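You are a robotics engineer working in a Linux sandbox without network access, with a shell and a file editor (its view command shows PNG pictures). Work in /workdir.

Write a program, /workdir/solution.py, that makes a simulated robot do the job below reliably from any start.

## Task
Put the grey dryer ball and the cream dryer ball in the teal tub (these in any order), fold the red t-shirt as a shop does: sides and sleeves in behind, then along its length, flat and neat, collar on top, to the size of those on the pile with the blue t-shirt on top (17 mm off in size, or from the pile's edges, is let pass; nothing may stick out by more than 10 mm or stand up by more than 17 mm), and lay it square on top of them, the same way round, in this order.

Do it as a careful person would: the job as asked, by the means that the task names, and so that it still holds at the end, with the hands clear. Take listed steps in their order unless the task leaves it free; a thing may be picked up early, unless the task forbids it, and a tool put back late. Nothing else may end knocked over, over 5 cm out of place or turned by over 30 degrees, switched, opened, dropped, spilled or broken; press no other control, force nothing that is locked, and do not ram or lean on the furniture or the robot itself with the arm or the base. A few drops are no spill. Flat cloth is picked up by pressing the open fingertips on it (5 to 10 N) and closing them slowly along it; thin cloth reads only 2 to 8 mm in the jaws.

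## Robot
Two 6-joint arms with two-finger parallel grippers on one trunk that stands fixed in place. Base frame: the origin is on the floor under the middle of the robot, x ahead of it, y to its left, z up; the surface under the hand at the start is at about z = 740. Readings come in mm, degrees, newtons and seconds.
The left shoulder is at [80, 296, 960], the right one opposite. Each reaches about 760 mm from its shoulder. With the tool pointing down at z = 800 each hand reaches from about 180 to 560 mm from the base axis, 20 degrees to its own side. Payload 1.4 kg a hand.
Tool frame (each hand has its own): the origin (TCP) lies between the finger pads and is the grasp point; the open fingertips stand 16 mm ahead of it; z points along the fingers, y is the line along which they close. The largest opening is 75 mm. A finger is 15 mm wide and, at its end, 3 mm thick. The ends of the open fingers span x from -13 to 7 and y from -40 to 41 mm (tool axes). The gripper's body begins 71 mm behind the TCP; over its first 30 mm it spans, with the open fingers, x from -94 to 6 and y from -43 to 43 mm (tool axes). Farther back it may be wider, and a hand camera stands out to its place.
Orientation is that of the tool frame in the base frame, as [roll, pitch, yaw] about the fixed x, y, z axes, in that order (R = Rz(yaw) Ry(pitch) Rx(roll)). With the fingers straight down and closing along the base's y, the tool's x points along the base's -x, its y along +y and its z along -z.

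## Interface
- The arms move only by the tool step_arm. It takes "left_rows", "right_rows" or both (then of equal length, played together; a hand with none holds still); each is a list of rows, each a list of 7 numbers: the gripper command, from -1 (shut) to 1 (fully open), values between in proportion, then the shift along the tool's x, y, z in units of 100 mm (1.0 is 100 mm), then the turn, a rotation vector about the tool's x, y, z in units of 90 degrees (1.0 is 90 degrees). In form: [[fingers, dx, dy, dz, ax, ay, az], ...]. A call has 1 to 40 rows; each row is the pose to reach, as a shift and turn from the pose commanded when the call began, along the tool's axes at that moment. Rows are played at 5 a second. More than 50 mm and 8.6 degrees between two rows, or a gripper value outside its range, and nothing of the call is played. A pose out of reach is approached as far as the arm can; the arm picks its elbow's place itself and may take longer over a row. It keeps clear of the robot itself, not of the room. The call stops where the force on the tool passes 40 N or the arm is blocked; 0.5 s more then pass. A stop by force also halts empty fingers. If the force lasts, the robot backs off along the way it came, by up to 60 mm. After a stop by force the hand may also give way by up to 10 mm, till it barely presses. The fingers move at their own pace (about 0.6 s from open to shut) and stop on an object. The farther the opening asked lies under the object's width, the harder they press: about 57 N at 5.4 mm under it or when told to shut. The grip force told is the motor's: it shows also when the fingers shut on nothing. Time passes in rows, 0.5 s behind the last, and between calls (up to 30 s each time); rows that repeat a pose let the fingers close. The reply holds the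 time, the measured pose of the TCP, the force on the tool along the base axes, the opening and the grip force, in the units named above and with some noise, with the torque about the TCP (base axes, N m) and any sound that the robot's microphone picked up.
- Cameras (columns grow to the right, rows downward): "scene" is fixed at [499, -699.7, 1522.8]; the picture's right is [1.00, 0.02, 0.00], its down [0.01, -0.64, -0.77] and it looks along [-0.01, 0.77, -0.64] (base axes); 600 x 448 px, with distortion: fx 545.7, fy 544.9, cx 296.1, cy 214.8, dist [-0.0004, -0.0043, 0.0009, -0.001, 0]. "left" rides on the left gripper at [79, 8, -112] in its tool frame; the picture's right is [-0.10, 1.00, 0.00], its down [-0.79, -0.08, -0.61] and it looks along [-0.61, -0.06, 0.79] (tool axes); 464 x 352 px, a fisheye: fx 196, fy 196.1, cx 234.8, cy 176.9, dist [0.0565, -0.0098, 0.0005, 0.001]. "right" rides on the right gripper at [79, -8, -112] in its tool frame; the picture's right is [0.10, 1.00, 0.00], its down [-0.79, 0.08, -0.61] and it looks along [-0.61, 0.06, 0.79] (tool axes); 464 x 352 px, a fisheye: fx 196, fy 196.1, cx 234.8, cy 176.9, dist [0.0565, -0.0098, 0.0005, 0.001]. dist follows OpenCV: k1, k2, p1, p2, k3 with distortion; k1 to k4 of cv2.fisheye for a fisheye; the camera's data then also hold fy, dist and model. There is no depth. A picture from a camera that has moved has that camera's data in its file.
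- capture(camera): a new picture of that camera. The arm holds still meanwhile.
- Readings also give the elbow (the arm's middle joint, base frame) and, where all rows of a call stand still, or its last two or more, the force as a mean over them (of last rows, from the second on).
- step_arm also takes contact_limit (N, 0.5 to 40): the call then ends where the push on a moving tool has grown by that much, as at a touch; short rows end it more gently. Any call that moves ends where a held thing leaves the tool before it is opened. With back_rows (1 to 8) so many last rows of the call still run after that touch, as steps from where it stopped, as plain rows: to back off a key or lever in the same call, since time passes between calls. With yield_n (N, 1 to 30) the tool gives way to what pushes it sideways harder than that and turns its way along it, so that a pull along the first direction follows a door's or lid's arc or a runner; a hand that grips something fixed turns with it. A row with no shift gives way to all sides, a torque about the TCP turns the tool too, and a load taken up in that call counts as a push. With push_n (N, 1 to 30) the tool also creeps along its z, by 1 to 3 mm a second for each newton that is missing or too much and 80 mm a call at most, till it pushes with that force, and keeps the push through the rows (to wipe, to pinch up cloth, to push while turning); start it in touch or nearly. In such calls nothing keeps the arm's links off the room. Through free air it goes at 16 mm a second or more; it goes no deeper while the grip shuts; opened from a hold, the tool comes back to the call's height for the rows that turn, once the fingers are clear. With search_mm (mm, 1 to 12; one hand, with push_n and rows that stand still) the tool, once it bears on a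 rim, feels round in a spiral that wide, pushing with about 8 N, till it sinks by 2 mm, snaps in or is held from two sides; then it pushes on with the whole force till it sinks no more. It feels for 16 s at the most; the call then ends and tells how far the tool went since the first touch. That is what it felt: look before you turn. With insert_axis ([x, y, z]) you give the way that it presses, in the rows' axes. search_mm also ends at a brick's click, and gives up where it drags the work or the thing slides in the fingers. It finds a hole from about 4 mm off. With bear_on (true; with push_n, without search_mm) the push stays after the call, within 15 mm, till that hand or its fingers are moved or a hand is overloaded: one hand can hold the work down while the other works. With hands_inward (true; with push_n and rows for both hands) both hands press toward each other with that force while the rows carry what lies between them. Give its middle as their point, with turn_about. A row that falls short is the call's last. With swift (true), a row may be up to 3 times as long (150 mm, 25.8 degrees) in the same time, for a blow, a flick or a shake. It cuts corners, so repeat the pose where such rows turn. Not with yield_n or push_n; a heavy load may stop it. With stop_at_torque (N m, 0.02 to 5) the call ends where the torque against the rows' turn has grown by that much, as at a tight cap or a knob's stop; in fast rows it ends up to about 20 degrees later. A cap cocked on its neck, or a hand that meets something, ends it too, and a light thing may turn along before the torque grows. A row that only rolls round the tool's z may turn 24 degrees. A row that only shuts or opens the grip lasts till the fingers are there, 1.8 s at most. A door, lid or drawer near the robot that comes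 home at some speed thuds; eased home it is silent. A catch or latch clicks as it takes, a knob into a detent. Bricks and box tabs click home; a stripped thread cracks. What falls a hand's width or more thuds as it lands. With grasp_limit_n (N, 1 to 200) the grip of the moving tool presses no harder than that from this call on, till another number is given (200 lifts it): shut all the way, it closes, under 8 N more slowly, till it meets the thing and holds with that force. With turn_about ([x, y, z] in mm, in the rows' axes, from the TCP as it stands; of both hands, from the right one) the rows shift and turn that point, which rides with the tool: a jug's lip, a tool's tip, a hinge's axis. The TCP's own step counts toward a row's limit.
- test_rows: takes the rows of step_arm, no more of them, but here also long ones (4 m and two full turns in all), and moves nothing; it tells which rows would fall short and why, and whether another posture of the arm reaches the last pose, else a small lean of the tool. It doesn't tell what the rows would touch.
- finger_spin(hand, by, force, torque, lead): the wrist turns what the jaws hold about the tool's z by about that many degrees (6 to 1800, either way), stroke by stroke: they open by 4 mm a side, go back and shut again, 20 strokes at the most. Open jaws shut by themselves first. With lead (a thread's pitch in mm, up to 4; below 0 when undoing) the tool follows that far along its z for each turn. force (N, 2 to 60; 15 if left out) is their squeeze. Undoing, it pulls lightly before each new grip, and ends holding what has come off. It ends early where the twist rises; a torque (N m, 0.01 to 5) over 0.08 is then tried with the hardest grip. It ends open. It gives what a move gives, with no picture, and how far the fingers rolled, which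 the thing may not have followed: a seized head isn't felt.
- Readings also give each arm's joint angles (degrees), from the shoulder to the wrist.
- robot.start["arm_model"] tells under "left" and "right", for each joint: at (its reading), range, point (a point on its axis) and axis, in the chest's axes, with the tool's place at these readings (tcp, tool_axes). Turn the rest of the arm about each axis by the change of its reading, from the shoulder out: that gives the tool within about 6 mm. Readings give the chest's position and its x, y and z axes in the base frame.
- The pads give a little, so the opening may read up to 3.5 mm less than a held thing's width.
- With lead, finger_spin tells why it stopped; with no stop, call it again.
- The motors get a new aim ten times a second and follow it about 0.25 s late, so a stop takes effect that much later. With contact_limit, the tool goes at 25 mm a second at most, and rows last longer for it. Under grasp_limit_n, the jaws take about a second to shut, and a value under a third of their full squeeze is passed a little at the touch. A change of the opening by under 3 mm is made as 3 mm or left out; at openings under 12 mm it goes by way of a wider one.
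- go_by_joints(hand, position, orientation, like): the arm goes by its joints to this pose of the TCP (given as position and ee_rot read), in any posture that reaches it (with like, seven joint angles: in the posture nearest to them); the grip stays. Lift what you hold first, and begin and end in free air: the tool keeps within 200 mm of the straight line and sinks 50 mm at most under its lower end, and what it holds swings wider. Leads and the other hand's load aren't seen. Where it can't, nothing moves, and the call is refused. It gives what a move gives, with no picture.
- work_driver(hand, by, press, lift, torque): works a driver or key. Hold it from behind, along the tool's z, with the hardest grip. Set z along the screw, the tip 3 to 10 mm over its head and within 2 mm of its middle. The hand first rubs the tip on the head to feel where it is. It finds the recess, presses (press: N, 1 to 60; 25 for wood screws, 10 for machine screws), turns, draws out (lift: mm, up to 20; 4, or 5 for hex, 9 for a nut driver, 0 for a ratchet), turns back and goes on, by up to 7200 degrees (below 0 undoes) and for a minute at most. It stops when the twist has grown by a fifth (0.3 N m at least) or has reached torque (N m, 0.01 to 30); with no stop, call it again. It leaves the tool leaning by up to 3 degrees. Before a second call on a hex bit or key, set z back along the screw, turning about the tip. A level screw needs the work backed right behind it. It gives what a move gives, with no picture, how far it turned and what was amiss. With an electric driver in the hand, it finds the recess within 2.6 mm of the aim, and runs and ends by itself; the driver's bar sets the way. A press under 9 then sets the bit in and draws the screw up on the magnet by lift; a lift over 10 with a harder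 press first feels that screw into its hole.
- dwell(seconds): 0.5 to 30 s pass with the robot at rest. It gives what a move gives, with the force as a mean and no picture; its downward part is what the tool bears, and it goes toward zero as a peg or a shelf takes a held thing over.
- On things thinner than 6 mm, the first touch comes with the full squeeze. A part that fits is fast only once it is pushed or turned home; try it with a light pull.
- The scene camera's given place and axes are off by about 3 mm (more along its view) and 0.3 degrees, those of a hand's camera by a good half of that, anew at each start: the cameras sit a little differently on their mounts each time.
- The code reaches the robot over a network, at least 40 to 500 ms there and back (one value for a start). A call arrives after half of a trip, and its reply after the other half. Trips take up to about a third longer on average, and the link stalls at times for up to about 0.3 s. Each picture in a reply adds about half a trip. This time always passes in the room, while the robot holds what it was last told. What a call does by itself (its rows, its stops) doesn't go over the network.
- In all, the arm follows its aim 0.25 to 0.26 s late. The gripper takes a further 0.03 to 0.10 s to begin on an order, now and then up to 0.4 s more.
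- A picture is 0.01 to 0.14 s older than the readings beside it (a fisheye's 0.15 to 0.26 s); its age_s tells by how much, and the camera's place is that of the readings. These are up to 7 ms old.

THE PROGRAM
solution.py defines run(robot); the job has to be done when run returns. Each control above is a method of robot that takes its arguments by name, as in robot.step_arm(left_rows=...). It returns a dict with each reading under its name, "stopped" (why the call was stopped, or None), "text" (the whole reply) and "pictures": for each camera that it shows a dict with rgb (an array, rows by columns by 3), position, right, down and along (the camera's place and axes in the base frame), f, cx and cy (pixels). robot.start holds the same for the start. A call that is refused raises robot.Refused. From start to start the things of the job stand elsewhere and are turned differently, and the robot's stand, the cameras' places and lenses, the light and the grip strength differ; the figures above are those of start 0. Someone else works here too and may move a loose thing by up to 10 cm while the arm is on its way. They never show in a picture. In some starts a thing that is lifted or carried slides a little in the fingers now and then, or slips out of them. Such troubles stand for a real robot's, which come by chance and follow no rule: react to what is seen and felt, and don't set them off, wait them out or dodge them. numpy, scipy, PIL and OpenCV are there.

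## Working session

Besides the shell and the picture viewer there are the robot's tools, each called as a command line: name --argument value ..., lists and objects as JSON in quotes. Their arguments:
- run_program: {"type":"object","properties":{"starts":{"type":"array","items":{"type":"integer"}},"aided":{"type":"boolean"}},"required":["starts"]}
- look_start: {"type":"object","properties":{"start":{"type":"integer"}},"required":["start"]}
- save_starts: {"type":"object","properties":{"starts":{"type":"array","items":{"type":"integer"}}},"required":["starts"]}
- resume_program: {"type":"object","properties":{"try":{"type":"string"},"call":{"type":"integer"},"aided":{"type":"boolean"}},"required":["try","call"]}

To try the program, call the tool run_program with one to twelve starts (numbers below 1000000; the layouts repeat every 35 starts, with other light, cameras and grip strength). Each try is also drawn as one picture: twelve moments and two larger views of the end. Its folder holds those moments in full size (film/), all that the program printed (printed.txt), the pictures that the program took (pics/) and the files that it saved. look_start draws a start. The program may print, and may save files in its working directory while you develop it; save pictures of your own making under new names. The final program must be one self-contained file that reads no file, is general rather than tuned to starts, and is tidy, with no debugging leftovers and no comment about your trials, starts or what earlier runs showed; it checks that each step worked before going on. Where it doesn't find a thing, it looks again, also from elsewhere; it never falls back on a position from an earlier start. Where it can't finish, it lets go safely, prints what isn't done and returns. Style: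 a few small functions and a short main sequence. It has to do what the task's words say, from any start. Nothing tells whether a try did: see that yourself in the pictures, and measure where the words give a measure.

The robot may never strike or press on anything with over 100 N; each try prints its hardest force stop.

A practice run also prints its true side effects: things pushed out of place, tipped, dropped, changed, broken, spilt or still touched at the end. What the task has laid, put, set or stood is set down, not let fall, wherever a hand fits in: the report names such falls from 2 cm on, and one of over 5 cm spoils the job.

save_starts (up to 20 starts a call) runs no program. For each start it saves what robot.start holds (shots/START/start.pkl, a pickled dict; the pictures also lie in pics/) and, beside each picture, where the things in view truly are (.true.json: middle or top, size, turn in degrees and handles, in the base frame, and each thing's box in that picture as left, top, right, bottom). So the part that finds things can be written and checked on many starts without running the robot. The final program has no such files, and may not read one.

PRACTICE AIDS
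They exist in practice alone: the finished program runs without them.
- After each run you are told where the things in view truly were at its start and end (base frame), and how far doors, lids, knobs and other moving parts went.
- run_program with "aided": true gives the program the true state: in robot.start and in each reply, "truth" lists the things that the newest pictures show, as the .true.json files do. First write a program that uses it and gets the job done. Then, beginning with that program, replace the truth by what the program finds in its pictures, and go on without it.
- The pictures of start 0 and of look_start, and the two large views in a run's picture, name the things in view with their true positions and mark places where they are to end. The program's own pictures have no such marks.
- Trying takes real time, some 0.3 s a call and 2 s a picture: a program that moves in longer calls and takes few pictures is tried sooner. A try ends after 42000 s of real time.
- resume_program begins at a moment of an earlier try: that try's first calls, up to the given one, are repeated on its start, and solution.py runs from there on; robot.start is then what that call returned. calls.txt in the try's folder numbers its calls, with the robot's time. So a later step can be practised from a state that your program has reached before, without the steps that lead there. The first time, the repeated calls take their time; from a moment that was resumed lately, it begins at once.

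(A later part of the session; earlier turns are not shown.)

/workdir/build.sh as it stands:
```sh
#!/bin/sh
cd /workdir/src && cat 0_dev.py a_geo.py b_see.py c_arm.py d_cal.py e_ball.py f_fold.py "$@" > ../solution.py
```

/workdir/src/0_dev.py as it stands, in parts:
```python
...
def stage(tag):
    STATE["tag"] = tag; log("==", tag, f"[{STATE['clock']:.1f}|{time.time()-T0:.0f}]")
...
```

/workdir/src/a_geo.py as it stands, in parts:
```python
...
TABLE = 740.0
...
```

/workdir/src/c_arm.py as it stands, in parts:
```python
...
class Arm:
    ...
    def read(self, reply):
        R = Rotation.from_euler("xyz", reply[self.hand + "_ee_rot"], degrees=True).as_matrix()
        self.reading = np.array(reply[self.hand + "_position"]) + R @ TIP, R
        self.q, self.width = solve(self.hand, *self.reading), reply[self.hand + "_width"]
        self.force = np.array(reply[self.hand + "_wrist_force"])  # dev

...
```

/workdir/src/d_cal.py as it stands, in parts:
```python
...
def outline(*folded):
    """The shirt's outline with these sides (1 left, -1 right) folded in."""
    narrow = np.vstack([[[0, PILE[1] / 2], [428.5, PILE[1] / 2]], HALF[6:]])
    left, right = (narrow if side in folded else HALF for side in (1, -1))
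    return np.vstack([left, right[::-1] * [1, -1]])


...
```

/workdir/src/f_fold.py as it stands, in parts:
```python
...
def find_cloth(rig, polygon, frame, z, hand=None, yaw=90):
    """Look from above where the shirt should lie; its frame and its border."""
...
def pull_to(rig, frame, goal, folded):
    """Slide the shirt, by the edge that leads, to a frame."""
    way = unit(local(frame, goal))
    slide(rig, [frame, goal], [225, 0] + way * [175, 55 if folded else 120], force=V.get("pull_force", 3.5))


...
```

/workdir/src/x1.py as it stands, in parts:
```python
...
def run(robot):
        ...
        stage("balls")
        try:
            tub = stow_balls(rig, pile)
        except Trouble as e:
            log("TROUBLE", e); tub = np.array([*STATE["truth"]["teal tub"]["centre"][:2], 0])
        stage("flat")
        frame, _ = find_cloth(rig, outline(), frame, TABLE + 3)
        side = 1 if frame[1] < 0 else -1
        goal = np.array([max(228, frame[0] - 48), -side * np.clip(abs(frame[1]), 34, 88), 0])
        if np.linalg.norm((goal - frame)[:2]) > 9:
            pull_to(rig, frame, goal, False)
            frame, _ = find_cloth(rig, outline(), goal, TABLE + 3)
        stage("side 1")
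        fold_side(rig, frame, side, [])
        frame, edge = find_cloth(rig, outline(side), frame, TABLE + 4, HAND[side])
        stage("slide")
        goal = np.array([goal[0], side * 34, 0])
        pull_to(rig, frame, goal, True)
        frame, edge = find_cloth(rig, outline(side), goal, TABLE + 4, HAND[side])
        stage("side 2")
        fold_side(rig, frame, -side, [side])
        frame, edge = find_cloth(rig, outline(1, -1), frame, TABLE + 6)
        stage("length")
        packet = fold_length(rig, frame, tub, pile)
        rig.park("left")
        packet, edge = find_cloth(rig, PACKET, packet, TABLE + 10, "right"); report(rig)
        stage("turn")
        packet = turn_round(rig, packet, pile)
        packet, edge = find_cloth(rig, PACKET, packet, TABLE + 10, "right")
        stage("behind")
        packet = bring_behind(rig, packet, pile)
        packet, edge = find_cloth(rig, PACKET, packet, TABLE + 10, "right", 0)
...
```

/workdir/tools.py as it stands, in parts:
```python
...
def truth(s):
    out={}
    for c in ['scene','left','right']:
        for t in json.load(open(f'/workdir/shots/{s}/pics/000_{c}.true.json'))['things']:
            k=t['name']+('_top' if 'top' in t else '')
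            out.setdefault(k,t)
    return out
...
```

```bash
cd /workdir && python - <<'E'
import re
s=open('src/x1.py').read()
s=s.replace("""goal = np.array([max(228, frame[0] - 48), -side * np.clip(abs(frame[1]), 34, 88), 0])""","""goal = np.array([max(228, frame[0] - 48), -side * np.clip(abs(frame[1]), 34, max(88, abs(frame[1]) - 10)), 0])""")
s=s.replace("""        stage("length")
""","""        goal = np.array([goal[0], np.clip(frame[1], pile[1] + 290, tub[1] - 245), 0])
        if np.linalg.norm((goal - frame)[:2]) > 15:
            stage("centre")
            pull_to(rig, frame, goal, True)
            frame, edge = find_cloth(rig, outline(1, -1), goal, TABLE + 6)
        stage("length")
""")
open('src/x1.py','w').write(s)
E
./build.sh x1.py && python dev/fake2.py 7 22 6 27 34 17 0 1 29 14 20 33
```

```text
7 time 285
    {('balls', 'l', 'tip teal'): -27, ('side 1', 'hand', 'cam'): 94, ('side 1', 'fore', 'fore'): 124, ('side 1', 'finger', 'cam'): 110, ('side 2', 'fore', 'fore'): 127, ('side 2', 'cam', 'wrist'): 133, ('side 2', 'cam', 'hand'): 95, ('side 2', 'cam', 'finger'): 108, ('length', 'r', 'camfloor'): 0, ('draw', 'r', 'tip fold'): 21}
    length  swing left 55 42.0
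    length  swing right 55 42.0
22 time 282
    {('balls', 'l', 'tip teal'): -27, ('side 1', 'fore', 'fore'): 133, ('side 1', 'cam', 'hand'): 94, ('side 1', 'cam', 'finger'): 108, ('side 2', 'fore', 'fore'): 127, ('side 2', 'wrist', 'cam'): 133, ('side 2', 'hand', 'cam'): 95, ('side 2', 'finger', 'cam'): 108, ('length', 'r', 'camfloor'): 0, ('draw', 'r', 'tip fold'): 20}
    length  swing left 28 32.0
    length  swing right 49 42.0
6 time 267
    {('balls', 'l', 'tip teal'): -27, ('side 1', 'fore', 'fore'): 128, ('side 1', 'wrist', 'cam'): 133, ('side 1', 'hand', 'cam'): 95, ('side 1', 'finger', 'cam'): 108, ('side 2', 'fore', 'fore'): 127, ('side 2', 'cam', 'wrist'): 133, ('side 2', 'cam', 'hand'): 95, ('side 2', 'cam', 'finger'): 108, ('length', 'l', 'camfloor'): 0, ('draw', 'r', 'tip fold'): 20}
    length  swing left 49 42.0
    length  swing right 58 42.0
27 time 283
    {('balls', 'l', 'tip teal'): -27, ('side 1', 'fore', 'fore'): 133, ('side 1', 'cam', 'hand'): 94, ('side 1', 'cam', 'finger'): 108, ('side 2', 'fore', 'fore'): 127, ('side 2', 'wrist', 'cam'): 133, ('side 2', 'hand', 'cam'): 95, ('side 2', 'finger', 'cam'): 108, ('length', 'r', 'camfloor'): 0, ('draw', 'r', 'tip fold'): 20}
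    length  swing left 28 32.0
    length  swing right 49 42.0
34 time 286
    {('balls', 'l', 'tip teal'): -27, ('side 1', 'hand', 'cam'): 94, ('side 1', 'fore', 'fore'): 124, ('side 1', 'finger', 'cam'): 110, ('side 2', 'fore', 'fore'): 127, ('side 2', 'cam', 'wrist'): 133, ('side 2', 'cam', 'hand'): 95, ('side 2', 'cam', 'finger'): 108, ('length', 'r', 'camfloor'): -5, ('draw', 'r', 'tip fold'): 21}
    length  swing left 58 42.0
    length  swing right 52 42.0
17 time 282
    {('balls', 'l', 'tip teal'): -27, ('side 1', 'fore', 'fore'): 133, ('side 1', 'cam', 'hand'): 94, ('side 1', 'cam', 'finger'): 108, ('side 2', 'fore', 'fore'): 127, ('side 2', 'wrist', 'cam'): 133, ('side 2', 'hand', 'cam'): 95, ('side 2', 'finger', 'cam'): 108, ('length', 'r', 'camfloor'): 0, ('draw', 'r', 'tip fold'): 19}
    length  swing left 28 32.0
    length  swing right 49 42.0
0 time 278
    {('balls', 'l', 'tip teal'): -27, ('side 1', 'hand', 'cam'): 94, ('side 1', 'fore', 'fore'): 125, ('side 1', 'finger', 'cam'): 110, ('side 2', 'fore', 'fore'): 127, ('side 2', 'cam', 'wrist'): 133, ('side 2', 'cam', 'hand'): 95, ('side 2', 'cam', 'finger'): 108, ('length', 'r', 'camfloor'): -15, ('length', 'bodies'): 45, ('draw', 'r', 'tip fold'): 20}
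    length  swing left 46 40.00000000000001
    length  swing right 46 36.0
1 time 277
    {('balls', 'l', 'tip teal'): -27, ('side 1', 'fore', 'fore'): 127, ('side 1', 'wrist', 'cam'): 133, ('side 1', 'hand', 'cam'): 95, ('side 1', 'finger', 'cam'): 108, ('side 2', 'fore', 'fore'): 127, ('side 2', 'cam', 'wrist'): 133, ('side 2', 'cam', 'hand'): 95, ('side 2', 'cam', 'finger'): 108, ('length', 'bodies'): 57, ('draw', 'r', 'tip fold'): 21}
    length  swing left 49 42.0
    length  swing right 58 42.0
29 time 303
    {('balls', 'l', 'tip teal'): -27, ('side 1', 'cam', 'hand'): 94, ('side 1', 'fore', 'fore'): 132, ('side 1', 'cam', 'finger'): 99, ('side 2', 'fore', 'fore'): 127, ('side 2', 'wrist', 'cam'): 133, ('side 2', 'hand', 'cam'): 95, ('side 2', 'finger', 'cam'): 108, ('length', 'l', 'camfloor'): -36, ('draw', 'r', 'tip fold'): 18}
    length  swing left 52 42.0
    length  swing right 55 42.0
14 time 304
    {('balls', 'l', 'tip teal'): -27, ('side 1', 'cam', 'hand'): 94, ('side 1', 'fore', 'fore'): 132, ('side 1', 'cam', 'finger'): 99, ('side 2', 'fore', 'fore'): 127, ('side 2', 'wrist', 'cam'): 133, ('side 2', 'hand', 'cam'): 95, ('side 2', 'finger', 'cam'): 108, ('draw', 'r', 'tip fold'): 18}
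    length  swing left 28 34.00000000000001
    length  swing right 55 42.0
20 time 288
    {('balls', 'l', 'tip teal'): -27, ('side 1', 'fore', 'fore'): 127, ('side 1', 'cam', 'wrist'): 133, ('side 1', 'cam', 'hand'): 95, ('side 1', 'cam', 'finger'): 108, ('side 2', 'fore', 'fore'): 127, ('side 2', 'wrist', 'cam'): 133, ('side 2', 'hand', 'cam'): 95, ('side 2', 'finger', 'cam'): 108, ('length', 'r', 'camfloor'): 0, ('length', 'bodies'): 53, ('draw', 'r', 'tip fold'): 20}
    length  swing left 58 42.0
    length  swing right 49 42.0
33 time 280
    {('balls', 'l', 'tip teal'): -27, ('side 1', 'fore', 'fore'): 127, ('side 1', 'cam', 'wrist'): 133, ('side 1', 'cam', 'hand'): 81, ('side 1', 'cam', 'finger'): 103, ('side 2', 'fore', 'fore'): 127, ('side 2', 'wrist', 'cam'): 133, ('side 2', 'hand', 'cam'): 81, ('side 2', 'finger', 'cam'): 103, ('length', 'r', 'camfloor'): 0, ('draw', 'r', 'tip fold'): 19}
    length  swing left 55 40.00000000000001
    length  swing right 49 42.0
```

```bash
cd /workdir && python dev/fake2.py 29 >/dev/null; grep -n -A14 "== length" tmp/f/log.txt | cut -c1-170; python -c "
import tools; print(tools.truth(29)['teal tub'])"; cat dev/fake.py | head -60
```

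```text
115:== length [218.2|0]
116-  swing left 52 42.0
117-  swing right 55 42.0
118-[222.1|1] travel/play l at [652.4  64.9 783.4] err [ 0.8 -1.3 -2.6] rot [ 0.1 -0.2 -0.3] F [0 0 0] w 30.0
119-[222.1|1] travel/play r at [653.7 -94.9 783.4] err [ 1.2 -0.2 -2.6] rot [ 0.1  0.  -0.3] F [0 0 0] w 30.0
120-  local left [0. 0. 0.] 999
121-  local right [0. 0. 0.] 999
122-[223.6|1] pinch/play l at [624.6  76.8 700.1] err [-27.   10.7 -40.9] rot [2.9 6.1 0.3] F [0 0 0] w 30.0
123-[223.6|1] pinch/play r at [ 626.6 -105.4  701.7] err [-25.9 -10.7 -39.3] rot [-2.5  6.2 -1. ] F [0 0 0] w 30.0
124-[225.3|1] pinch/play l at [575.9  67.6 709.2] err [-37.    0.  -31.8] rot [ 1.4  7.7 -0.7] F [0 0 0] w 3
125-[225.3|1] pinch/play r at [577.6 -96.3 710.2] err [-36.7   0.5 -30.8] rot [-1.2  7.7  0.4] F [0 0 0] w 3
126-  held {'left': array([384.8,  82.6]), 'right': array([386.3, -81.8])}
127-[229.0|1] fold_length/play l at [249.9  72.1 775.6] err [-0.3 -0.5  1.4] rot [-0.2 -0.2  0.2] F [0 0 0] w 3
128-[229.0|1] fold_length/play r at [ 248.8 -101.4  775.4] err [-0.3  0.4  1.2] rot [ 0.2 -0.2 -0.2] F [0 0 0] w 3
129-[230.7|1] fold_length/play l at [252.3  71.6 837.8] err [ 2.1 -1.   3.6] rot [-0.4 -0.6 -0.2] F [0 0 0] w 46.0
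{'name': 'teal tub', 'centre': [420.0, 230.0, 762.0], 'size': [100.0, 160.0, 45.0], 'yaw': -90.0, 'tilt': 0, 'foot_top_z': [740.0, 785.0], 'box': [309, 296, 413, 394]}
"""Kinematic stand-in for the robot, to catch coding errors and reach problems."""
import sys, os, pickle, numpy as np
sys.path.insert(0, '/workdir')
import tools
from scipy.spatial.transform import Rotation as Ro
class Refused(Exception): pass
class Fake:
    Refused = Refused
    def __init__(s, k):
        s.start = tools.load(k); s.start['truth'] = list(tools.truth(k).values()); s.t = 0
        s.p = {h: np.array(s.start[h + '_position'], float) for h in ('left', 'right')}
        s.R = {h: Ro.from_euler('xyz', s.start[h + '_ee_rot'], degrees=True).as_matrix() for h in s.p}
        s.w = {h: 75 for h in s.p}; s.trace = []
    def reply(s):
        r = dict(clock=s.t, stopped=None, text='clock')
        for h in s.p:
            r.update({h + '_position': s.p[h].tolist(), h + '_ee_rot': Ro.from_matrix(s.R[h]).as_euler('xyz', degrees=True).tolist(), h + '_width': max(3, s.w[h]), h + '_wrist_force': [0, 0, 0], h + '_ft_torque': [0, 0, 0], h + '_grasp_force': 0})
        return r
    def step_arm(s, **k):
        p0, R0 = dict(s.p), dict(s.R)
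        rows = {h: k[h + '_rows'] for h in s.p if h + '_rows' in k}
        n = {len(v) for v in rows.values()}; assert len(n) == 1; n = n.pop(); assert 1 <= n <= 40
        for i in range(n):
            for h, v in rows.items():
                p, R = p0[h] + R0[h] @ v[i][1:4] * 100, R0[h] @ Ro.from_rotvec(np.array(v[i][4:]) * 90, degrees=True).as_matrix()
                assert np.linalg.norm(p - s.p[h]) <= 50 and np.degrees(Ro.from_matrix(R.T @ s.R[h]).magnitude()) <= 8.6, 'row too long'
                s.p[h], s.R[h], s.w[h] = p, R, (v[i][0] + 1) * 37.5
            s.t += .2; s.trace.append((s.t, dict(s.p), dict(s.R)))
        s.t += .7
        return s.reply()
    def test_rows(s, **k): return dict(text='every row is in reach')
    def capture(s, camera): return dict(pictures=s.start['pictures'], truth=s.start['truth'])
def check(G, f):
    worst = []
    for t, p, R in f.trace:
        S = {}
        for h in p:
            tip = p[h] + R[h] @ G['TIP']; q = G['solve'](h, tip, R[h]); _, _, P, _ = G['chain'](h, q)
            body = p[h] + R[h] @ [-44, 0, -90]; cam = p[h] + R[h] @ [79, 0, -112]
            S[h] = np.vstack([np.linspace(a, b, 12) for a, b in ((P[1], P[2]), (P[2], P[3]), (P[3], P[4]), (P[4], body), (body, tip), (body, cam))])
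        D = np.linalg.norm(S['left'][:, None] - S['right'][None], axis=2); i, j = np.unravel_index(D.argmin(), D.shape)
        names = 'upper fore wrist hand finger cam'.split()
        if D.min() < 140: worst.append((round(t, 1), int(D.min()), names[i // 12], names[j // 12]))
    print('close:', worst[::3])
def main(k, patch=None):
    os.chdir('/workdir/tmp'); G = {}
    exec(open('/workdir/solution.py').read(), G)
    G['calibrate'] = lambda rig, frame: None
    if patch: patch(G)
    f = Fake(k); G['run'](f); check(G, f); print('time', f.t)
    print(''.join([l for l in open('log.txt') if 'OUT' in l][:25]))
if __name__ == '__main__': main(int(sys.argv[1]))
```

run_program --starts '[7,22,6,27,34,17,0,1,29,14,20,33]' --aided true

```text
start 7: the program ran to its end; ended at 156 s after 107 calls; force stops 0; side effects: wr tee is still touched; picture: runs/010_start7/film.png
truly, at the start (base frame, mm): grey dryer ball middle [384.0, 302.0, 764.0], turned -61.0 degrees; teal tub top [470.0, 430.0, 744.0], turned -90.0 degrees; cream dryer ball middle [579.0, -287.0, 764.0], turned 124.0 degrees; red t-shirt middle [456.0, 80.0, 742.0], its own corners (two of the hem, then the upper outer ends) [[224.0, -87.0, 742.0], [225.0, 246.0, 742.0], [571.0, 332.0, 743.0], [571.0, -173.0, 743.0]], the middle of its top edge [659.0, 80.0, 742.0], 100% lying open; folded blue t-shirt middle [334.0, -280.0, 771.0], turned -91.0 degrees; folded yellow t-shirt middle [333.0, -278.0, 750.0], turned -93.0 degrees; teal tub middle [470.0, 430.0, 762.0], turned -90.0 degrees
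truly, at the end (base frame, mm): grey dryer ball middle [406.0, 416.0, 769.0], turned -59.0 degrees; teal tub top [457.0, 428.0, 744.0], turned -90.0 degrees; cream dryer ball middle [460.0, 429.0, 768.0], turned -159.0 degrees; red t-shirt middle [454.0, 78.0, 742.0], its own corners (two of the hem, then the upper outer ends) [[235.0, -82.0, 742.0], [223.0, 244.0, 742.0], [570.0, 331.0, 743.0], [569.0, -174.0, 742.0]], the middle of its top edge [657.0, 78.0, 742.0], 100% lying open; folded blue t-shirt middle [334.0, -280.0, 771.0], turned -91.0 degrees; folded yellow t-shirt middle [333.0, -278.0, 750.0], turned -93.0 degrees
TROUBLE pinch side 1

start 22: the program ran to its end; ended at 823 s after 416 calls; force stops 0; side effects: none; picture: runs/010_start22/film.png
truly, at the start (base frame, mm): grey dryer ball middle [432.0, 159.0, 764.0], turned -87.0 degrees; teal tub top [470.0, 280.0, 744.0], turned -90.0 degrees; cream dryer ball middle [599.0, -388.0, 764.0], turned -55.0 degrees; red t-shirt middle [456.0, -70.0, 742.0], its own corners (two of the hem, then the upper outer ends) [[224.0, -237.0, 742.0], [225.0, 96.0, 742.0], [571.0, 182.0, 743.0], [571.0, -323.0, 743.0]], the middle of its top edge [659.0, -70.0, 742.0], 100% lying open; folded blue t-shirt middle [328.0, -426.0, 771.0], turned -89.0 degrees; folded yellow t-shirt middle [327.0, -423.0, 750.0], turned -92.0 degrees; teal tub middle [470.0, 280.0, 762.0], turned -90.0 degrees
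truly, at the end (base frame, mm): grey dryer ball middle [463.0, 284.0, 768.0], turned -42.0 degrees; teal tub top [470.0, 280.0, 744.0], turned -90.0 degrees; cream dryer ball middle [461.0, 283.0, 817.0], turned 32.0 degrees; red t-shirt middle [292.0, -444.0, 793.0], its own corners (two of the hem, then the upper outer ends) [[384.0, -398.0, 786.0], [400.0, -459.0, 782.0], [296.0, -465.0, 787.0], [297.0, -377.0, 791.0]], the middle of its top edge [393.0, -431.0, 799.0], 27% lying open; folded blue t-shirt middle [262.0, -429.0, 771.0], turned -94.0 degrees; folded yellow t-shirt middle [308.0, -427.0, 750.0], turned -93.0 degrees; teal tub middle [470.0, 280.0, 762.0], turned -90.0 degrees

start 6: the program ran to its end; ended at 351 s after 169 calls; force stops 0; side effects: none; picture: runs/010_start6/film.png
truly, at the start (base frame, mm): grey dryer ball middle [321.0, 271.0, 764.0], turned -123.0 degrees; teal tub top [470.0, 380.0, 744.0], turned -90.0 degrees; cream dryer ball middle [573.0, -299.0, 764.0], turned 51.0 degrees; red t-shirt middle [456.0, 30.0, 742.0], its own corners (two of the hem, then the upper outer ends) [[224.0, -137.0, 742.0], [225.0, 196.0, 742.0], [571.0, 282.0, 743.0], [571.0, -223.0, 743.0]], the middle of its top edge [659.0, 30.0, 742.0], 100% lying open; folded blue t-shirt middle [336.0, -343.0, 771.0], turned -86.0 degrees; folded yellow t-shirt middle [337.0, -338.0, 750.0], turned -89.0 degrees; teal tub middle [470.0, 380.0, 762.0], turned -90.0 degrees
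truly, at the end (base frame, mm): grey dryer ball middle [464.0, 379.0, 768.0], turned -116.0 degrees; teal tub top [467.0, 381.0, 744.0], turned -90.0 degrees; cream dryer ball middle [417.0, 401.0, 769.0], turned 110.0 degrees; red t-shirt middle [291.0, -365.0, 791.0], its own corners (two of the hem, then the upper outer ends) [[385.0, -306.0, 796.0], [401.0, -377.0, 791.0], [324.0, -407.0, 791.0], [306.0, -401.0, 798.0]], the middle of its top edge [387.0, -330.0, 794.0], 27% lying open; folded blue t-shirt middle [336.0, -343.0, 771.0], turned -86.0 degrees; folded yellow t-shirt middle [337.0, -338.0, 750.0], turned -89.0 degrees; teal tub middle [467.0, 381.0, 762.0], turned -90.0 degrees

start 27: the program ran to its end; ended at 308 s after 164 calls; force stops 0; side effects: none; picture: runs/010_start27/film.png
truly, at the start (base frame, mm): grey dryer ball middle [372.0, 171.0, 764.0], turned -69.0 degrees; teal tub top [470.0, 280.0, 744.0], turned -90.0 degrees; cream dryer ball middle [623.0, -522.0, 764.0], turned 90.0 degrees; red t-shirt middle [456.0, -70.0, 742.0], its own corners (two of the hem, then the upper outer ends) [[224.0, -237.0, 742.0], [225.0, 96.0, 742.0], [571.0, 182.0, 743.0], [571.0, -323.0, 743.0]], the middle of its top edge [659.0, -70.0, 742.0], 100% lying open; folded blue t-shirt middle [333.0, -407.0, 771.0], turned -90.0 degrees; folded yellow t-shirt middle [331.0, -404.0, 750.0], turned -92.0 degrees; teal tub middle [470.0, 280.0, 762.0], turned -90.0 degrees
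truly, at the end (base frame, mm): grey dryer ball middle [511.0, 281.0, 768.0], turned -71.0 degrees; teal tub top [470.0, 280.0, 744.0], turned -90.0 degrees; cream dryer ball middle [435.0, 283.0, 769.0], turned 158.0 degrees; red t-shirt middle [360.0, -409.0, 792.0], its own corners (two of the hem, then the upper outer ends) [[470.0, -367.0, 749.0], [496.0, -334.0, 760.0], [396.0, -415.0, 796.0], [292.0, -371.0, 783.0]], the middle of its top edge [307.0, -326.0, 783.0], 29% lying open; folded blue t-shirt middle [302.0, -408.0, 771.0], turned -99.0 degrees; folded yellow t-shirt middle [317.0, -410.0, 750.0], turned -97.0 degrees; teal tub middle [470.0, 280.0, 762.0], turned -90.0 degrees

start 34: the program ran to its end; ended at 323 s after 166 calls; force stops 0; side effects: none; picture: runs/010_start34/film.png
truly, at the start (base frame, mm): grey dryer ball middle [381.0, 307.0, 764.0], turned -101.0 degrees; teal tub top [470.0, 430.0, 744.0], turned -90.0 degrees; cream dryer ball middle [596.0, -221.0, 764.0], turned -157.0 degrees; red t-shirt middle [456.0, 80.0, 742.0], its own corners (two of the hem, then the upper outer ends) [[224.0, -87.0, 742.0], [225.0, 246.0, 742.0], [571.0, 332.0, 743.0], [571.0, -173.0, 743.0]], the middle of its top edge [659.0, 80.0, 742.0], 100% lying open; folded blue t-shirt middle [340.0, -261.0, 771.0], turned -90.0 degrees; folded yellow t-shirt middle [338.0, -259.0, 750.0], turned -92.0 degrees; teal tub middle [470.0, 430.0, 762.0], turned -90.0 degrees
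truly, at the end (base frame, mm): grey dryer ball middle [512.0, 431.0, 769.0], turned -88.0 degrees; teal tub top [470.0, 430.0, 744.0], turned -90.0 degrees; cream dryer ball middle [430.0, 443.0, 768.0], turned -88.0 degrees; red t-shirt middle [290.0, -261.0, 792.0], its own corners (two of the hem, then the upper outer ends) [[393.0, -232.0, 791.0], [393.0, -298.0, 791.0], [300.0, -255.0, 787.0], [263.0, -269.0, 792.0]], the middle of its top edge [395.0, -269.0, 788.0], 28% lying open; folded blue t-shirt middle [340.0, -261.0, 771.0], turned -90.0 degrees; folded yellow t-shirt middle [338.0, -259.0, 750.0], turned -92.0 degrees; teal tub middle [470.0, 430.0, 762.0], turned -90.0 degrees

start 17: the program ran to its end; ended at 321 s after 168 calls; force stops 0; side effects: grey dryer ball was let fall 4 cm into its place; picture: runs/010_start17/film.png
truly, at the start (base frame, mm): grey dryer ball middle [296.0, 147.0, 764.0], turned -125.0 degrees; teal tub top [470.0, 280.0, 744.0], turned -90.0 degrees; cream dryer ball middle [619.0, -357.0, 764.0], turned -89.0 degrees; red t-shirt middle [456.0, -70.0, 742.0], its own corners (two of the hem, then the upper outer ends) [[224.0, -237.0, 742.0], [225.0, 96.0, 742.0], [571.0, 182.0, 743.0], [571.0, -323.0, 743.0]], the middle of its top edge [659.0, -70.0, 742.0], 100% lying open; folded blue t-shirt middle [336.0, -433.0, 771.0], turned -87.0 degrees; folded yellow t-shirt middle [335.0, -429.0, 750.0], turned -90.0 degrees; teal tub middle [470.0, 280.0, 762.0], turned -90.0 degrees
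truly, at the end (base frame, mm): grey dryer ball middle [516.0, 272.0, 769.0], turned 137.0 degrees; teal tub top [470.0, 280.0, 744.0], turned -90.0 degrees; cream dryer ball middle [437.0, 276.0, 769.0], turned -10.0 degrees; red t-shirt middle [373.0, -730.0, 758.0], its own corners (two of the hem, then the upper outer ends) [[315.0, -719.0, 792.0], [318.0, -664.0, 779.0], [376.0, -726.0, 745.0], [349.0, -817.0, 742.0]], the middle of its top edge [308.0, -693.0, 785.0], 22% lying open; folded blue t-shirt middle [223.0, -629.0, 771.0], turned 176.0 degrees; folded yellow t-shirt middle [224.0, -628.0, 750.0], turned 174.0 degrees; teal tub middle [470.0, 280.0, 762.0], turned -90.0 degrees

start 0: the program ran to its end; ended at 278 s after 147 calls; force stops 0; side effects: wr tee is still touched; picture: runs/010_start0/film.png
truly, at the start (base frame, mm): grey dryer ball middle [389.0, 312.0, 764.0], turned -107.0 degrees; teal tub top [520.0, 430.0, 744.0], turned -90.0 degrees; cream dryer ball middle [704.0, -203.0, 764.0], turned -145.0 degrees; red t-shirt middle [506.0, 80.0, 742.0], its own corners (two of the hem, then the upper outer ends) [[274.0, -87.0, 742.0], [275.0, 246.0, 742.0], [621.0, 332.0, 743.0], [621.0, -173.0, 743.0]], the middle of its top edge [709.0, 80.0, 742.0], 100% lying open; folded blue t-shirt middle [383.0, -317.0, 771.0], turned -87.0 degrees; folded yellow t-shirt middle [383.0, -313.0, 750.0], turned -89.0 degrees; teal tub middle [520.0, 430.0, 762.0], turned -90.0 degrees
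truly, at the end (base frame, mm): grey dryer ball middle [529.0, 431.0, 769.0], turned -121.0 degrees; cream dryer ball middle [572.0, 439.0, 795.0], turned -127.0 degrees; red t-shirt middle [455.0, 93.0, 744.0], its own corners (two of the hem, then the upper outer ends) [[227.0, -51.0, 741.0], [236.0, 254.0, 742.0], [586.0, 329.0, 743.0], [480.0, -93.0, 751.0]], the middle of its top edge [660.0, 74.0, 742.0], 93% lying open; folded blue t-shirt middle [383.0, -317.0, 771.0], turned -87.0 degrees; folded yellow t-shirt middle [383.0, -313.0, 750.0], turned -89.0 degrees
TROUBLE pinch side 1

start 1: the program ran to its end; ended at 656 s after 352 calls; force stops 0; side effects: none; picture: runs/010_start1/film.png
truly, at the start (base frame, mm): grey dryer ball middle [312.0, 242.0, 764.0], turned -113.0 degrees; teal tub top [420.0, 380.0, 744.0], turned -90.0 degrees; cream dryer ball middle [564.0, -354.0, 764.0], turned 56.0 degrees; red t-shirt middle [406.0, 30.0, 742.0], its own corners (two of the hem, then the upper outer ends) [[175.0, -137.0, 742.0], [175.0, 196.0, 742.0], [521.0, 282.0, 743.0], [521.0, -222.0, 743.0]], the middle of its top edge [609.0, 30.0, 742.0], 100% lying open; folded blue t-shirt middle [288.0, -333.0, 771.0], turned -89.0 degrees; folded yellow t-shirt middle [286.0, -330.0, 750.0], turned -91.0 degrees; teal tub middle [420.0, 380.0, 762.0], turned -90.0 degrees
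truly, at the end (base frame, mm): grey dryer ball middle [413.0, 378.0, 768.0], turned -103.0 degrees; cream dryer ball middle [411.0, 378.0, 817.0], turned 139.0 degrees; red t-shirt middle [270.0, -314.0, 787.0], its own corners (two of the hem, then the upper outer ends) [[375.0, -300.0, 755.0], [360.0, -354.0, 757.0], [291.0, -307.0, 787.0], [254.0, -322.0, 793.0]], the middle of its top edge [355.0, -338.0, 752.0], 25% lying open; folded blue t-shirt middle [189.0, -338.0, 771.0], turned -81.0 degrees; folded yellow t-shirt middle [234.0, -327.0, 750.0], turned -88.0 degrees; teal tub middle [420.0, 380.0, 762.0], turned -90.0 degrees

start 29: the program ran to its end; ended at 331 s after 171 calls; force stops 0; side effects: none; picture: runs/010_start29/film.png
truly, at the start (base frame, mm): grey dryer ball middle [380.0, 117.0, 764.0], turned -74.0 degrees; teal tub top [420.0, 230.0, 744.0], turned -90.0 degrees; cream dryer ball middle [545.0, -423.0, 764.0], turned -102.0 degrees; red t-shirt middle [406.0, -120.0, 742.0], its own corners (two of the hem, then the upper outer ends) [[174.0, -287.0, 742.0], [175.0, 46.0, 742.0], [521.0, 132.0, 743.0], [521.0, -373.0, 743.0]], the middle of its top edge [609.0, -120.0, 742.0], 100% lying open; teal tub middle [420.0, 230.0, 762.0], turned -90.0 degrees; folded blue t-shirt middle [287.0, -531.0, 771.0], turned -90.0 degrees; folded yellow t-shirt middle [285.0, -529.0, 750.0], turned -93.0 degrees
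truly, at the end (base frame, mm): grey dryer ball middle [463.0, 232.0, 768.0], turned -20.0 degrees; teal tub top [416.0, 231.0, 744.0], turned -91.0 degrees; cream dryer ball middle [407.0, 244.0, 768.0], turned -11.0 degrees; red t-shirt middle [290.0, -554.0, 794.0], its own corners (two of the hem, then the upper outer ends) [[229.0, -474.0, 790.0], [324.0, -459.0, 791.0], [285.0, -579.0, 786.0], [261.0, -535.0, 786.0]], the middle of its top edge [299.0, -443.0, 783.0], 30% lying open; folded blue t-shirt middle [281.0, -531.0, 771.0], turned -91.0 degrees; folded yellow t-shirt middle [285.0, -529.0, 750.0], turned -93.0 degrees; teal tub middle [416.0, 231.0, 762.0], turned -91.0 degrees

start 14: the program ran to its end; ended at 340 s after 173 calls; force stops 0; side effects: wr pile was pushed out of place; picture: runs/010_start14/film.png
truly, at the start (base frame, mm): grey dryer ball middle [385.0, 136.0, 764.0], turned -58.0 degrees; teal tub top [520.0, 230.0, 744.0], turned -90.0 degrees; cream dryer ball middle [658.0, -459.0, 764.0], turned -160.0 degrees; red t-shirt middle [506.0, -120.0, 742.0], its own corners (two of the hem, then the upper outer ends) [[274.0, -287.0, 742.0], [275.0, 46.0, 742.0], [621.0, 132.0, 743.0], [621.0, -373.0, 743.0]], the middle of its top edge [709.0, -120.0, 742.0], 100% lying open; folded blue t-shirt middle [391.0, -489.0, 771.0], turned -83.0 degrees; folded yellow t-shirt middle [391.0, -482.0, 750.0], turned -85.0 degrees; teal tub middle [520.0, 230.0, 762.0], turned -90.0 degrees
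truly, at the end (base frame, mm): grey dryer ball middle [559.0, 231.0, 769.0], turned -76.0 degrees; teal tub top [520.0, 230.0, 744.0], turned -90.0 degrees; cream dryer ball middle [474.0, 230.0, 769.0], turned -69.0 degrees; red t-shirt middle [439.0, -749.0, 760.0], its own corners (two of the hem, then the upper outer ends) [[363.0, -721.0, 775.0], [377.0, -680.0, 770.0], [470.0, -769.0, 748.0], [416.0, -777.0, 753.0]], the middle of its top edge [365.0, -694.0, 757.0], 21% lying open; folded blue t-shirt middle [264.0, -767.0, 771.0], turned -165.0 degrees; folded yellow t-shirt middle [273.0, -761.0, 733.0], turned -165.0 degrees; teal tub middle [520.0, 230.0, 762.0], turned -90.0 degrees

start 20: the program ran to its end; ended at 341 s after 172 calls; force stops 0; side effects: none; picture: runs/010_start20/film.png
truly, at the start (base frame, mm): grey dryer ball middle [279.0, 193.0, 764.0], turned -88.0 degrees; teal tub top [420.0, 330.0, 744.0], turned -90.0 degrees; cream dryer ball middle [476.0, -408.0, 764.0], turned -123.0 degrees; red t-shirt middle [406.0, -20.0, 742.0], its own corners (two of the hem, then the upper outer ends) [[174.0, -187.0, 742.0], [175.0, 146.0, 742.0], [521.0, 232.0, 743.0], [521.0, -273.0, 743.0]], the middle of its top edge [609.0, -20.0, 742.0], 100% lying open; teal tub middle [420.0, 330.0, 762.0], turned -90.0 degrees; folded blue t-shirt middle [284.0, -393.0, 771.0], turned -90.0 degrees; folded yellow t-shirt middle [282.0, -390.0, 750.0], turned -92.0 degrees
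truly, at the end (base frame, mm): grey dryer ball middle [418.0, 330.0, 768.0], turned -62.0 degrees; teal tub top [417.0, 330.0, 744.0], turned -90.0 degrees; cream dryer ball middle [367.0, 328.0, 769.0], turned -66.0 degrees; red t-shirt middle [279.0, -388.0, 793.0], its own corners (two of the hem, then the upper outer ends) [[379.0, -350.0, 791.0], [377.0, -426.0, 792.0], [269.0, -390.0, 787.0], [304.0, -318.0, 792.0]], the middle of its top edge [381.0, -401.0, 789.0], 27% lying open; folded blue t-shirt middle [277.0, -393.0, 771.0], turned -89.0 degrees; folded yellow t-shirt middle [282.0, -390.0, 750.0], turned -92.0 degrees; teal tub middle [417.0, 330.0, 762.0], turned -90.0 degrees

start 33: the program ran to its end; ended at 307 s after 166 calls; force stops 0; side effects: none; picture: runs/010_start33/film.png
truly, at the start (base frame, mm): grey dryer ball middle [452.0, 217.0, 764.0], turned -110.0 degrees; teal tub top [520.0, 330.0, 744.0], turned -90.0 degrees; cream dryer ball middle [576.0, -381.0, 764.0], turned -170.0 degrees; red t-shirt middle [506.0, -20.0, 742.0], its own corners (two of the hem, then the upper outer ends) [[274.0, -187.0, 742.0], [275.0, 146.0, 742.0], [621.0, 232.0, 743.0], [621.0, -273.0, 743.0]], the middle of its top edge [709.0, -20.0, 742.0], 100% lying open; folded blue t-shirt middle [384.0, -412.0, 771.0], turned -92.0 degrees; folded yellow t-shirt middle [382.0, -411.0, 750.0], turned -95.0 degrees; teal tub middle [520.0, 330.0, 762.0], turned -90.0 degrees
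truly, at the end (base frame, mm): grey dryer ball middle [480.0, 331.0, 769.0], turned -149.0 degrees; teal tub top [520.0, 330.0, 744.0], turned -90.0 degrees; cream dryer ball middle [530.0, 322.0, 769.0], turned -84.0 degrees; red t-shirt middle [362.0, -418.0, 794.0], its own corners (two of the hem, then the upper outer ends) [[466.0, -370.0, 792.0], [481.0, -432.0, 794.0], [339.0, -419.0, 787.0], [349.0, -414.0, 786.0]], the middle of its top edge [460.0, -407.0, 803.0], 27% lying open; folded blue t-shirt middle [375.0, -412.0, 771.0], turned -92.0 degrees; folded yellow t-shirt middle [381.0, -411.0, 750.0], turned -95.0 degrees; teal tub middle [520.0, 330.0, 762.0], turned -90.0 degrees
```

```bash
cd /workdir && ls runs/010_start34 runs/010_start34/film | head -100 | tr '\n' ' '; cut -c1-200 runs/010_start34/log.txt | grep -v "rot \[" 
```

```text
runs/010_start34: calls.txt film film.png log.txt p001.pkl p002.pkl p003.pkl p004.pkl p005.pkl p006.pkl p007.pkl p008.pkl p009.pkl p010.pkl p011.pkl p012.pkl p013.pkl p014.pkl p015.pkl p016.pkl p017.pkl p018.pkl p019.pkl p020.pkl p021.pkl p022.pkl p023.pkl p024.pkl p025.pkl p026.pkl p027.pkl p028.pkl p029.pkl p030.pkl p031.pkl p032.pkl p033.pkl p034.pkl p035.pkl p036.pkl p037.pkl p038.pkl p039.pkl p040.pkl p041.pkl p042.pkl p043.pkl p044.pkl p045.pkl p046.pkl p047.pkl p048.pkl p049.pkl p050.pkl p051.pkl p052.pkl p053.pkl p054.pkl p055.pkl p056.pkl p057.pkl p058.pkl p059.pkl p060.pkl p061.pkl p062.pkl p063.pkl p064.pkl p065.pkl p066.pkl p067.pkl p068.pkl pics printed.txt solution.py  runs/010_start34/film: 00_0s.png 01_23s.png 02_47s.png 03_65s.png 04_88s.png 05_107s.png 06_138s.png 07_172s.png 08_216s.png 09_244s.png 10_300s.png 11_323s.png V {'swing': 58, 'opening': 30, 'rows': 14, 'line': 222, 'rise': 0.88, 'land':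 14, 'end_yaw': 112, 'end_lean': 32, 'open': 46, 'sweep': 20, 'turn_force': 5.5, 'stage_u': 80, 'draw_opening': 36, 'lift':
== calibrate [0.0|1]
  pic 1 scene run calibrate
  flat [223.7  81.2  -0.5] 1468
  pic 2 left calibrate calibrate
  pic 3 left calibrate calibrate
  pic 4 left calibrate calibrate
  pic 5 left calibrate calibrate
  pic 6 left calibrate calibrate
  pic 7 left calibrate calibrate
  pic 8 left calibrate calibrate
  pic 9 left calibrate calibrate
  pic 10 right calibrate calibrate
  pic 11 right calibrate calibrate
  pic 12 right calibrate calibrate
  pic 13 right calibrate calibrate
  pic 14 right calibrate calibrate
  pic 15 right calibrate calibrate
  pic 16 right calibrate calibrate
  pic 17 right calibrate calibrate
cal 16 150.0 [-0.2 -0.1  0.7 -0.7  0.9  3.3  2.  -2.9  4.5  0.5  0.7 -0.3 -0.4 -0.4 -0. ] [-1.1 -0.1  0.8  2.5  2.7 -1.7 12.5 -3.7  0.3 -0.3  0.2  1.6  0.  -0.6 -0. ] [ 1.4 -1.9  0.2]
cal 16 86.8 [-0.4 -0.2  0.7 -0.4  1.2  3.1  2.5 -3.9  2.9  1.4  0.3 -0.7 -0.4 -0.6  0. ] [-1.2 -0.1  0.7  2.6  2.9 -1.7 13.4 -3.5  0.3 -0.4  0.4  1.2 -0.  -0.4 -0.1] [ 1.1 -1.5  0.2]
cal 16 67.1 [-0.4 -0.2  0.6 -0.4  1.4  3.1  1.9 -4.1  2.4  1.   0.5 -0.8 -0.4 -0.5 -0. ] [-1.2  0.   0.6  2.6  2.9 -1.7 13.1 -3.5  0.7 -0.4  0.4  0.9  0.  -0.4 -0.1] [ 1.3 -1.5  0.2]
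FIX {'left': [-0.379, -0.223, 0.592, -0.356, 1.377, 3.092, 1.923, -4.11, 2.394, 0.985, 0.534, -0.842, -0.368, -0.548, -0.011], 'right': [-1.229, 0.03, 0.573, 2.614, 2.898, -1.695, 13.133, -3.538, 0.66
== pile [51.7|291]
  pic 18 scene views pile
  oblong blue [ 338.9 -289.7    1.1] 212
  pic 19 right locate pile
  oblong blue [ 320.6 -260.2   -0.4] 436
TRUE pile {'name': 'folded blue t-shirt', 'centre': [340.0, -261.0, 771.0], 'size': [189.0, 229.0, 21.0], 'yaw': -90.0, 'tilt': 0, 'foot_top_z': [761.0, 782.0]}
== balls [60.6|336]
  pic 20 scene views balls
  oblong teal [469.1 414.4  -0.4] 222
  pic 21 left locate balls
  oblong teal [474.7 430.3  -0.6] 486
  pic 22 left stow_balls balls
  pic 23 scene views balls
  ball [384.  307.  765.5] 0.93
  pic 24 left take_ball balls
  ball [381.  308.  765.5] 0.92
  pic 25 left stow_balls balls
  oblong teal [447.3 433.9  -0.4] 284
  pic 26 left stow_balls balls
  oblong teal [471.4 433.6  -0.4] 326
  pic 27 left stow_balls balls
  oblong teal [427.5 432.6  -0.6] 276
  pic 28 left locate balls
  oblong teal [474.2 431.3  -0.7] 486
  pic 29 left locate balls
  oblong teal [473.9 431.4  -0.6] 488
  pic 30 left stow_balls balls
  ball [515.9 427.9 765.5] 0.97
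  pic 31 scene views balls
  ball [ 596.  -227.   765.5] 0.57
  pic 32 right take_ball balls
  ball [ 596.  -226.5  765.5] 0.83
  pic 33 left take_ball balls
  ball [426.5  -7.5 765.5] 0.99
  pic 34 left stow_balls balls
  oblong teal [468.7 433.3   0.6] 322
  pic 35 left locate balls
  oblong teal [474.5 431.   -0.7] 488
  pic 36 left stow_balls balls
  ball [432.  441.  765.5] 0.97
  ball [516.5 427.  765.5] 0.97
== flat [153.6|1873]
  pic 37 left find_cloth flat
  cloth [225.1  77.2  -0.3] 1154
TRUTH flat {'centre': [456.0, 80.0, 742.0], 'corners': [[225.0, -87.0, 742.0], [571.0, -173.0, 743.0], [571.0, 332.0, 742.0], [225.0, 246.0, 742.0]], 'top_z': 747.0, 'own_corners': [[225.0, -87.0, 742
== side 1 [157.0|1887]
  pic 38 right pinch side 1
  local right [0.5 0.5 0. ] 174
  pic 39 left pinch side 1
  local left [9.2 0.7 0. ] 80
  held {'right': array([ 334.8, -233.1]), 'left': array([  16.8, -145.7])}
  pic 40 right pinch side 1
  pic 41 left pinch side 1
  pic 42 right find_cloth side 1
  cloth [223.1  86.9   0.2] 1082
TRUTH side 1 {'centre': [454.0, 110.0, 744.0], 'corners': [[223.0, -11.0, 752.0], [650.0, -9.0, 745.0], [572.0, 327.0, 742.0], [224.0, 244.0, 742.0]], 'top_z': 767.0, 'own_corners': [[236.0, 53.0, 753
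== slide [178.2|2618]
  pic 43 right find_cloth slide
  cloth [216.7 -41.3   5.9] 1130
TRUTH slide {'centre': [447.0, 11.0, 744.0], 'corners': [[231.0, -132.0, 748.0], [655.0, -79.0, 744.0], [528.0, 240.0, 742.0], [218.0, 127.0, 742.0]], 'top_z': 761.0, 'own_corners': [[239.0, -64.0, 75
== side 2 [187.2|2717]
  pic 44 left pinch side 2
  local left [-4.4 -6.2  0. ] 178
  pic 45 right pinch side 2
  local right [27.  4.  0.] 62
  held {'left': array([338.4, 236.4]), 'right': array([ 14.8, 141.9])}
  pic 46 left pinch side 2
  pic 47 right pinch side 2
  pic 48 right find_cloth side 2
  cloth [214.5 -37.2   4.8] 1030
TRUTH side 2 {'centre': [448.0, -18.0, 747.0], 'corners': [[231.0, -134.0, 748.0], [655.0, -79.0, 744.0], [636.0, 83.0, 744.0], [215.0, 51.0, 745.0]], 'top_z': 766.0, 'own_corners': [[237.0, -66.0, 75
== centre [215.6|3216]
  pic 49 left find_cloth centre
  cloth [230.5  -9.2   4.7] 1070
TRUTH centre {'centre': [461.0, 17.0, 746.0], 'corners': [[249.0, -102.0, 748.0], [658.0, -56.0, 744.0], [647.0, 114.0, 750.0], [227.0, 85.0, 745.0]], 'top_z': 765.0, 'own_corners': [[253.0, -33.0, 75
== length [231.5|3301]
  swing left 58 38.00000000000001
  swing right 43 42.0
  pic 50 left pinch length
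  local left [-6.8 -4.6  0. ] 152
  pic 51 right pinch length
  local right [-19.1   6.9   0. ] 86
  held {'left': array([413.9,  72.8]), 'right': array([412.8, -74.1])}
  pic 52 left pinch length
  pic 53 right pinch length
  pic 54 scene fold_length length
  pic 55 left fold_length length
  pic 56 right fold_length length
  pic 57 right find_cloth length
  cloth [427.    0.3 180.3] 460
TRUTH length {'centre': [330.0, 1.0, 754.0], 'corners': [[230.0, -100.0, 746.0], [420.0, -93.0, 751.0], [419.0, 96.0, 765.0], [219.0, 88.0, 744.0]], 'top_z': 779.0, 'own_corners': [[234.0, -32.0, 749.
  pic 58 scene report length
TRUTH length {'centre': [330.0, 1.0, 754.0], 'corners': [[230.0, -100.0, 746.0], [420.0, -93.0, 751.0], [419.0, 96.0, 765.0], [219.0, 88.0, 744.0]], 'top_z': 779.0, 'own_corners': [[234.0, -32.0, 749.
== turn [256.4|3758]
  pic 59 right find_cloth turn
  cloth [239.7   0.3   8.9] 438
TRUTH turn {'centre': [335.0, 9.0, 753.0], 'corners': [[264.0, -99.0, 754.0], [458.0, -57.0, 744.0], [419.0, 124.0, 747.0], [231.0, 86.0, 752.0]], 'top_z': 778.0, 'own_corners': [[426.0, 55.0, 749.0],
== behind [272.6|4699]
  pic 60 right find_cloth behind
  cloth [ 477.6 -270.6    1.8] 510
TRUTH behind {'centre': [570.0, -262.0, 752.0], 'corners': [[484.0, -357.0, 755.0], [682.0, -346.0, 744.0], [669.0, -159.0, 747.0], [480.0, -170.0, 752.0]], 'top_z': 777.0, 'own_corners': [[666.0, -22
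== draw [284.2|5016]
  pic 61 right pinch draw
  local right [-4.  -0.1  0. ] 142
  held {'right': array([26.4,  0.4])}
  pic 62 right pinch draw
  pic 63 scene draw_onto draw
  pic 64 left draw_onto draw
  pic 65 scene draw_onto draw
  pic 66 left draw_onto draw
  pic 67 right find_cloth draw
  cloth [ 183.4 -263.7   -0.3] 446
TRUTH draw {'centre': [290.0, -261.0, 792.0], 'corners': [[197.0, -346.0, 784.0], [403.0, -354.0, 796.0], [402.0, -163.0, 790.0], [205.0, -170.0, 785.0]], 'top_z': 815.0, 'own_corners': [[393.0, -232.
== end [317.2|5543]
  pic 68 scene report end
TRUTH end {'centre': [290.0, -261.0, 792.0], 'corners': [[197.0, -346.0, 784.0], [403.0, -354.0, 796.0], [402.0, -163.0, 790.0], [205.0, -170.0, 785.0]], 'top_z': 815.0, 'own_corners': [[393.0, -232.0
```

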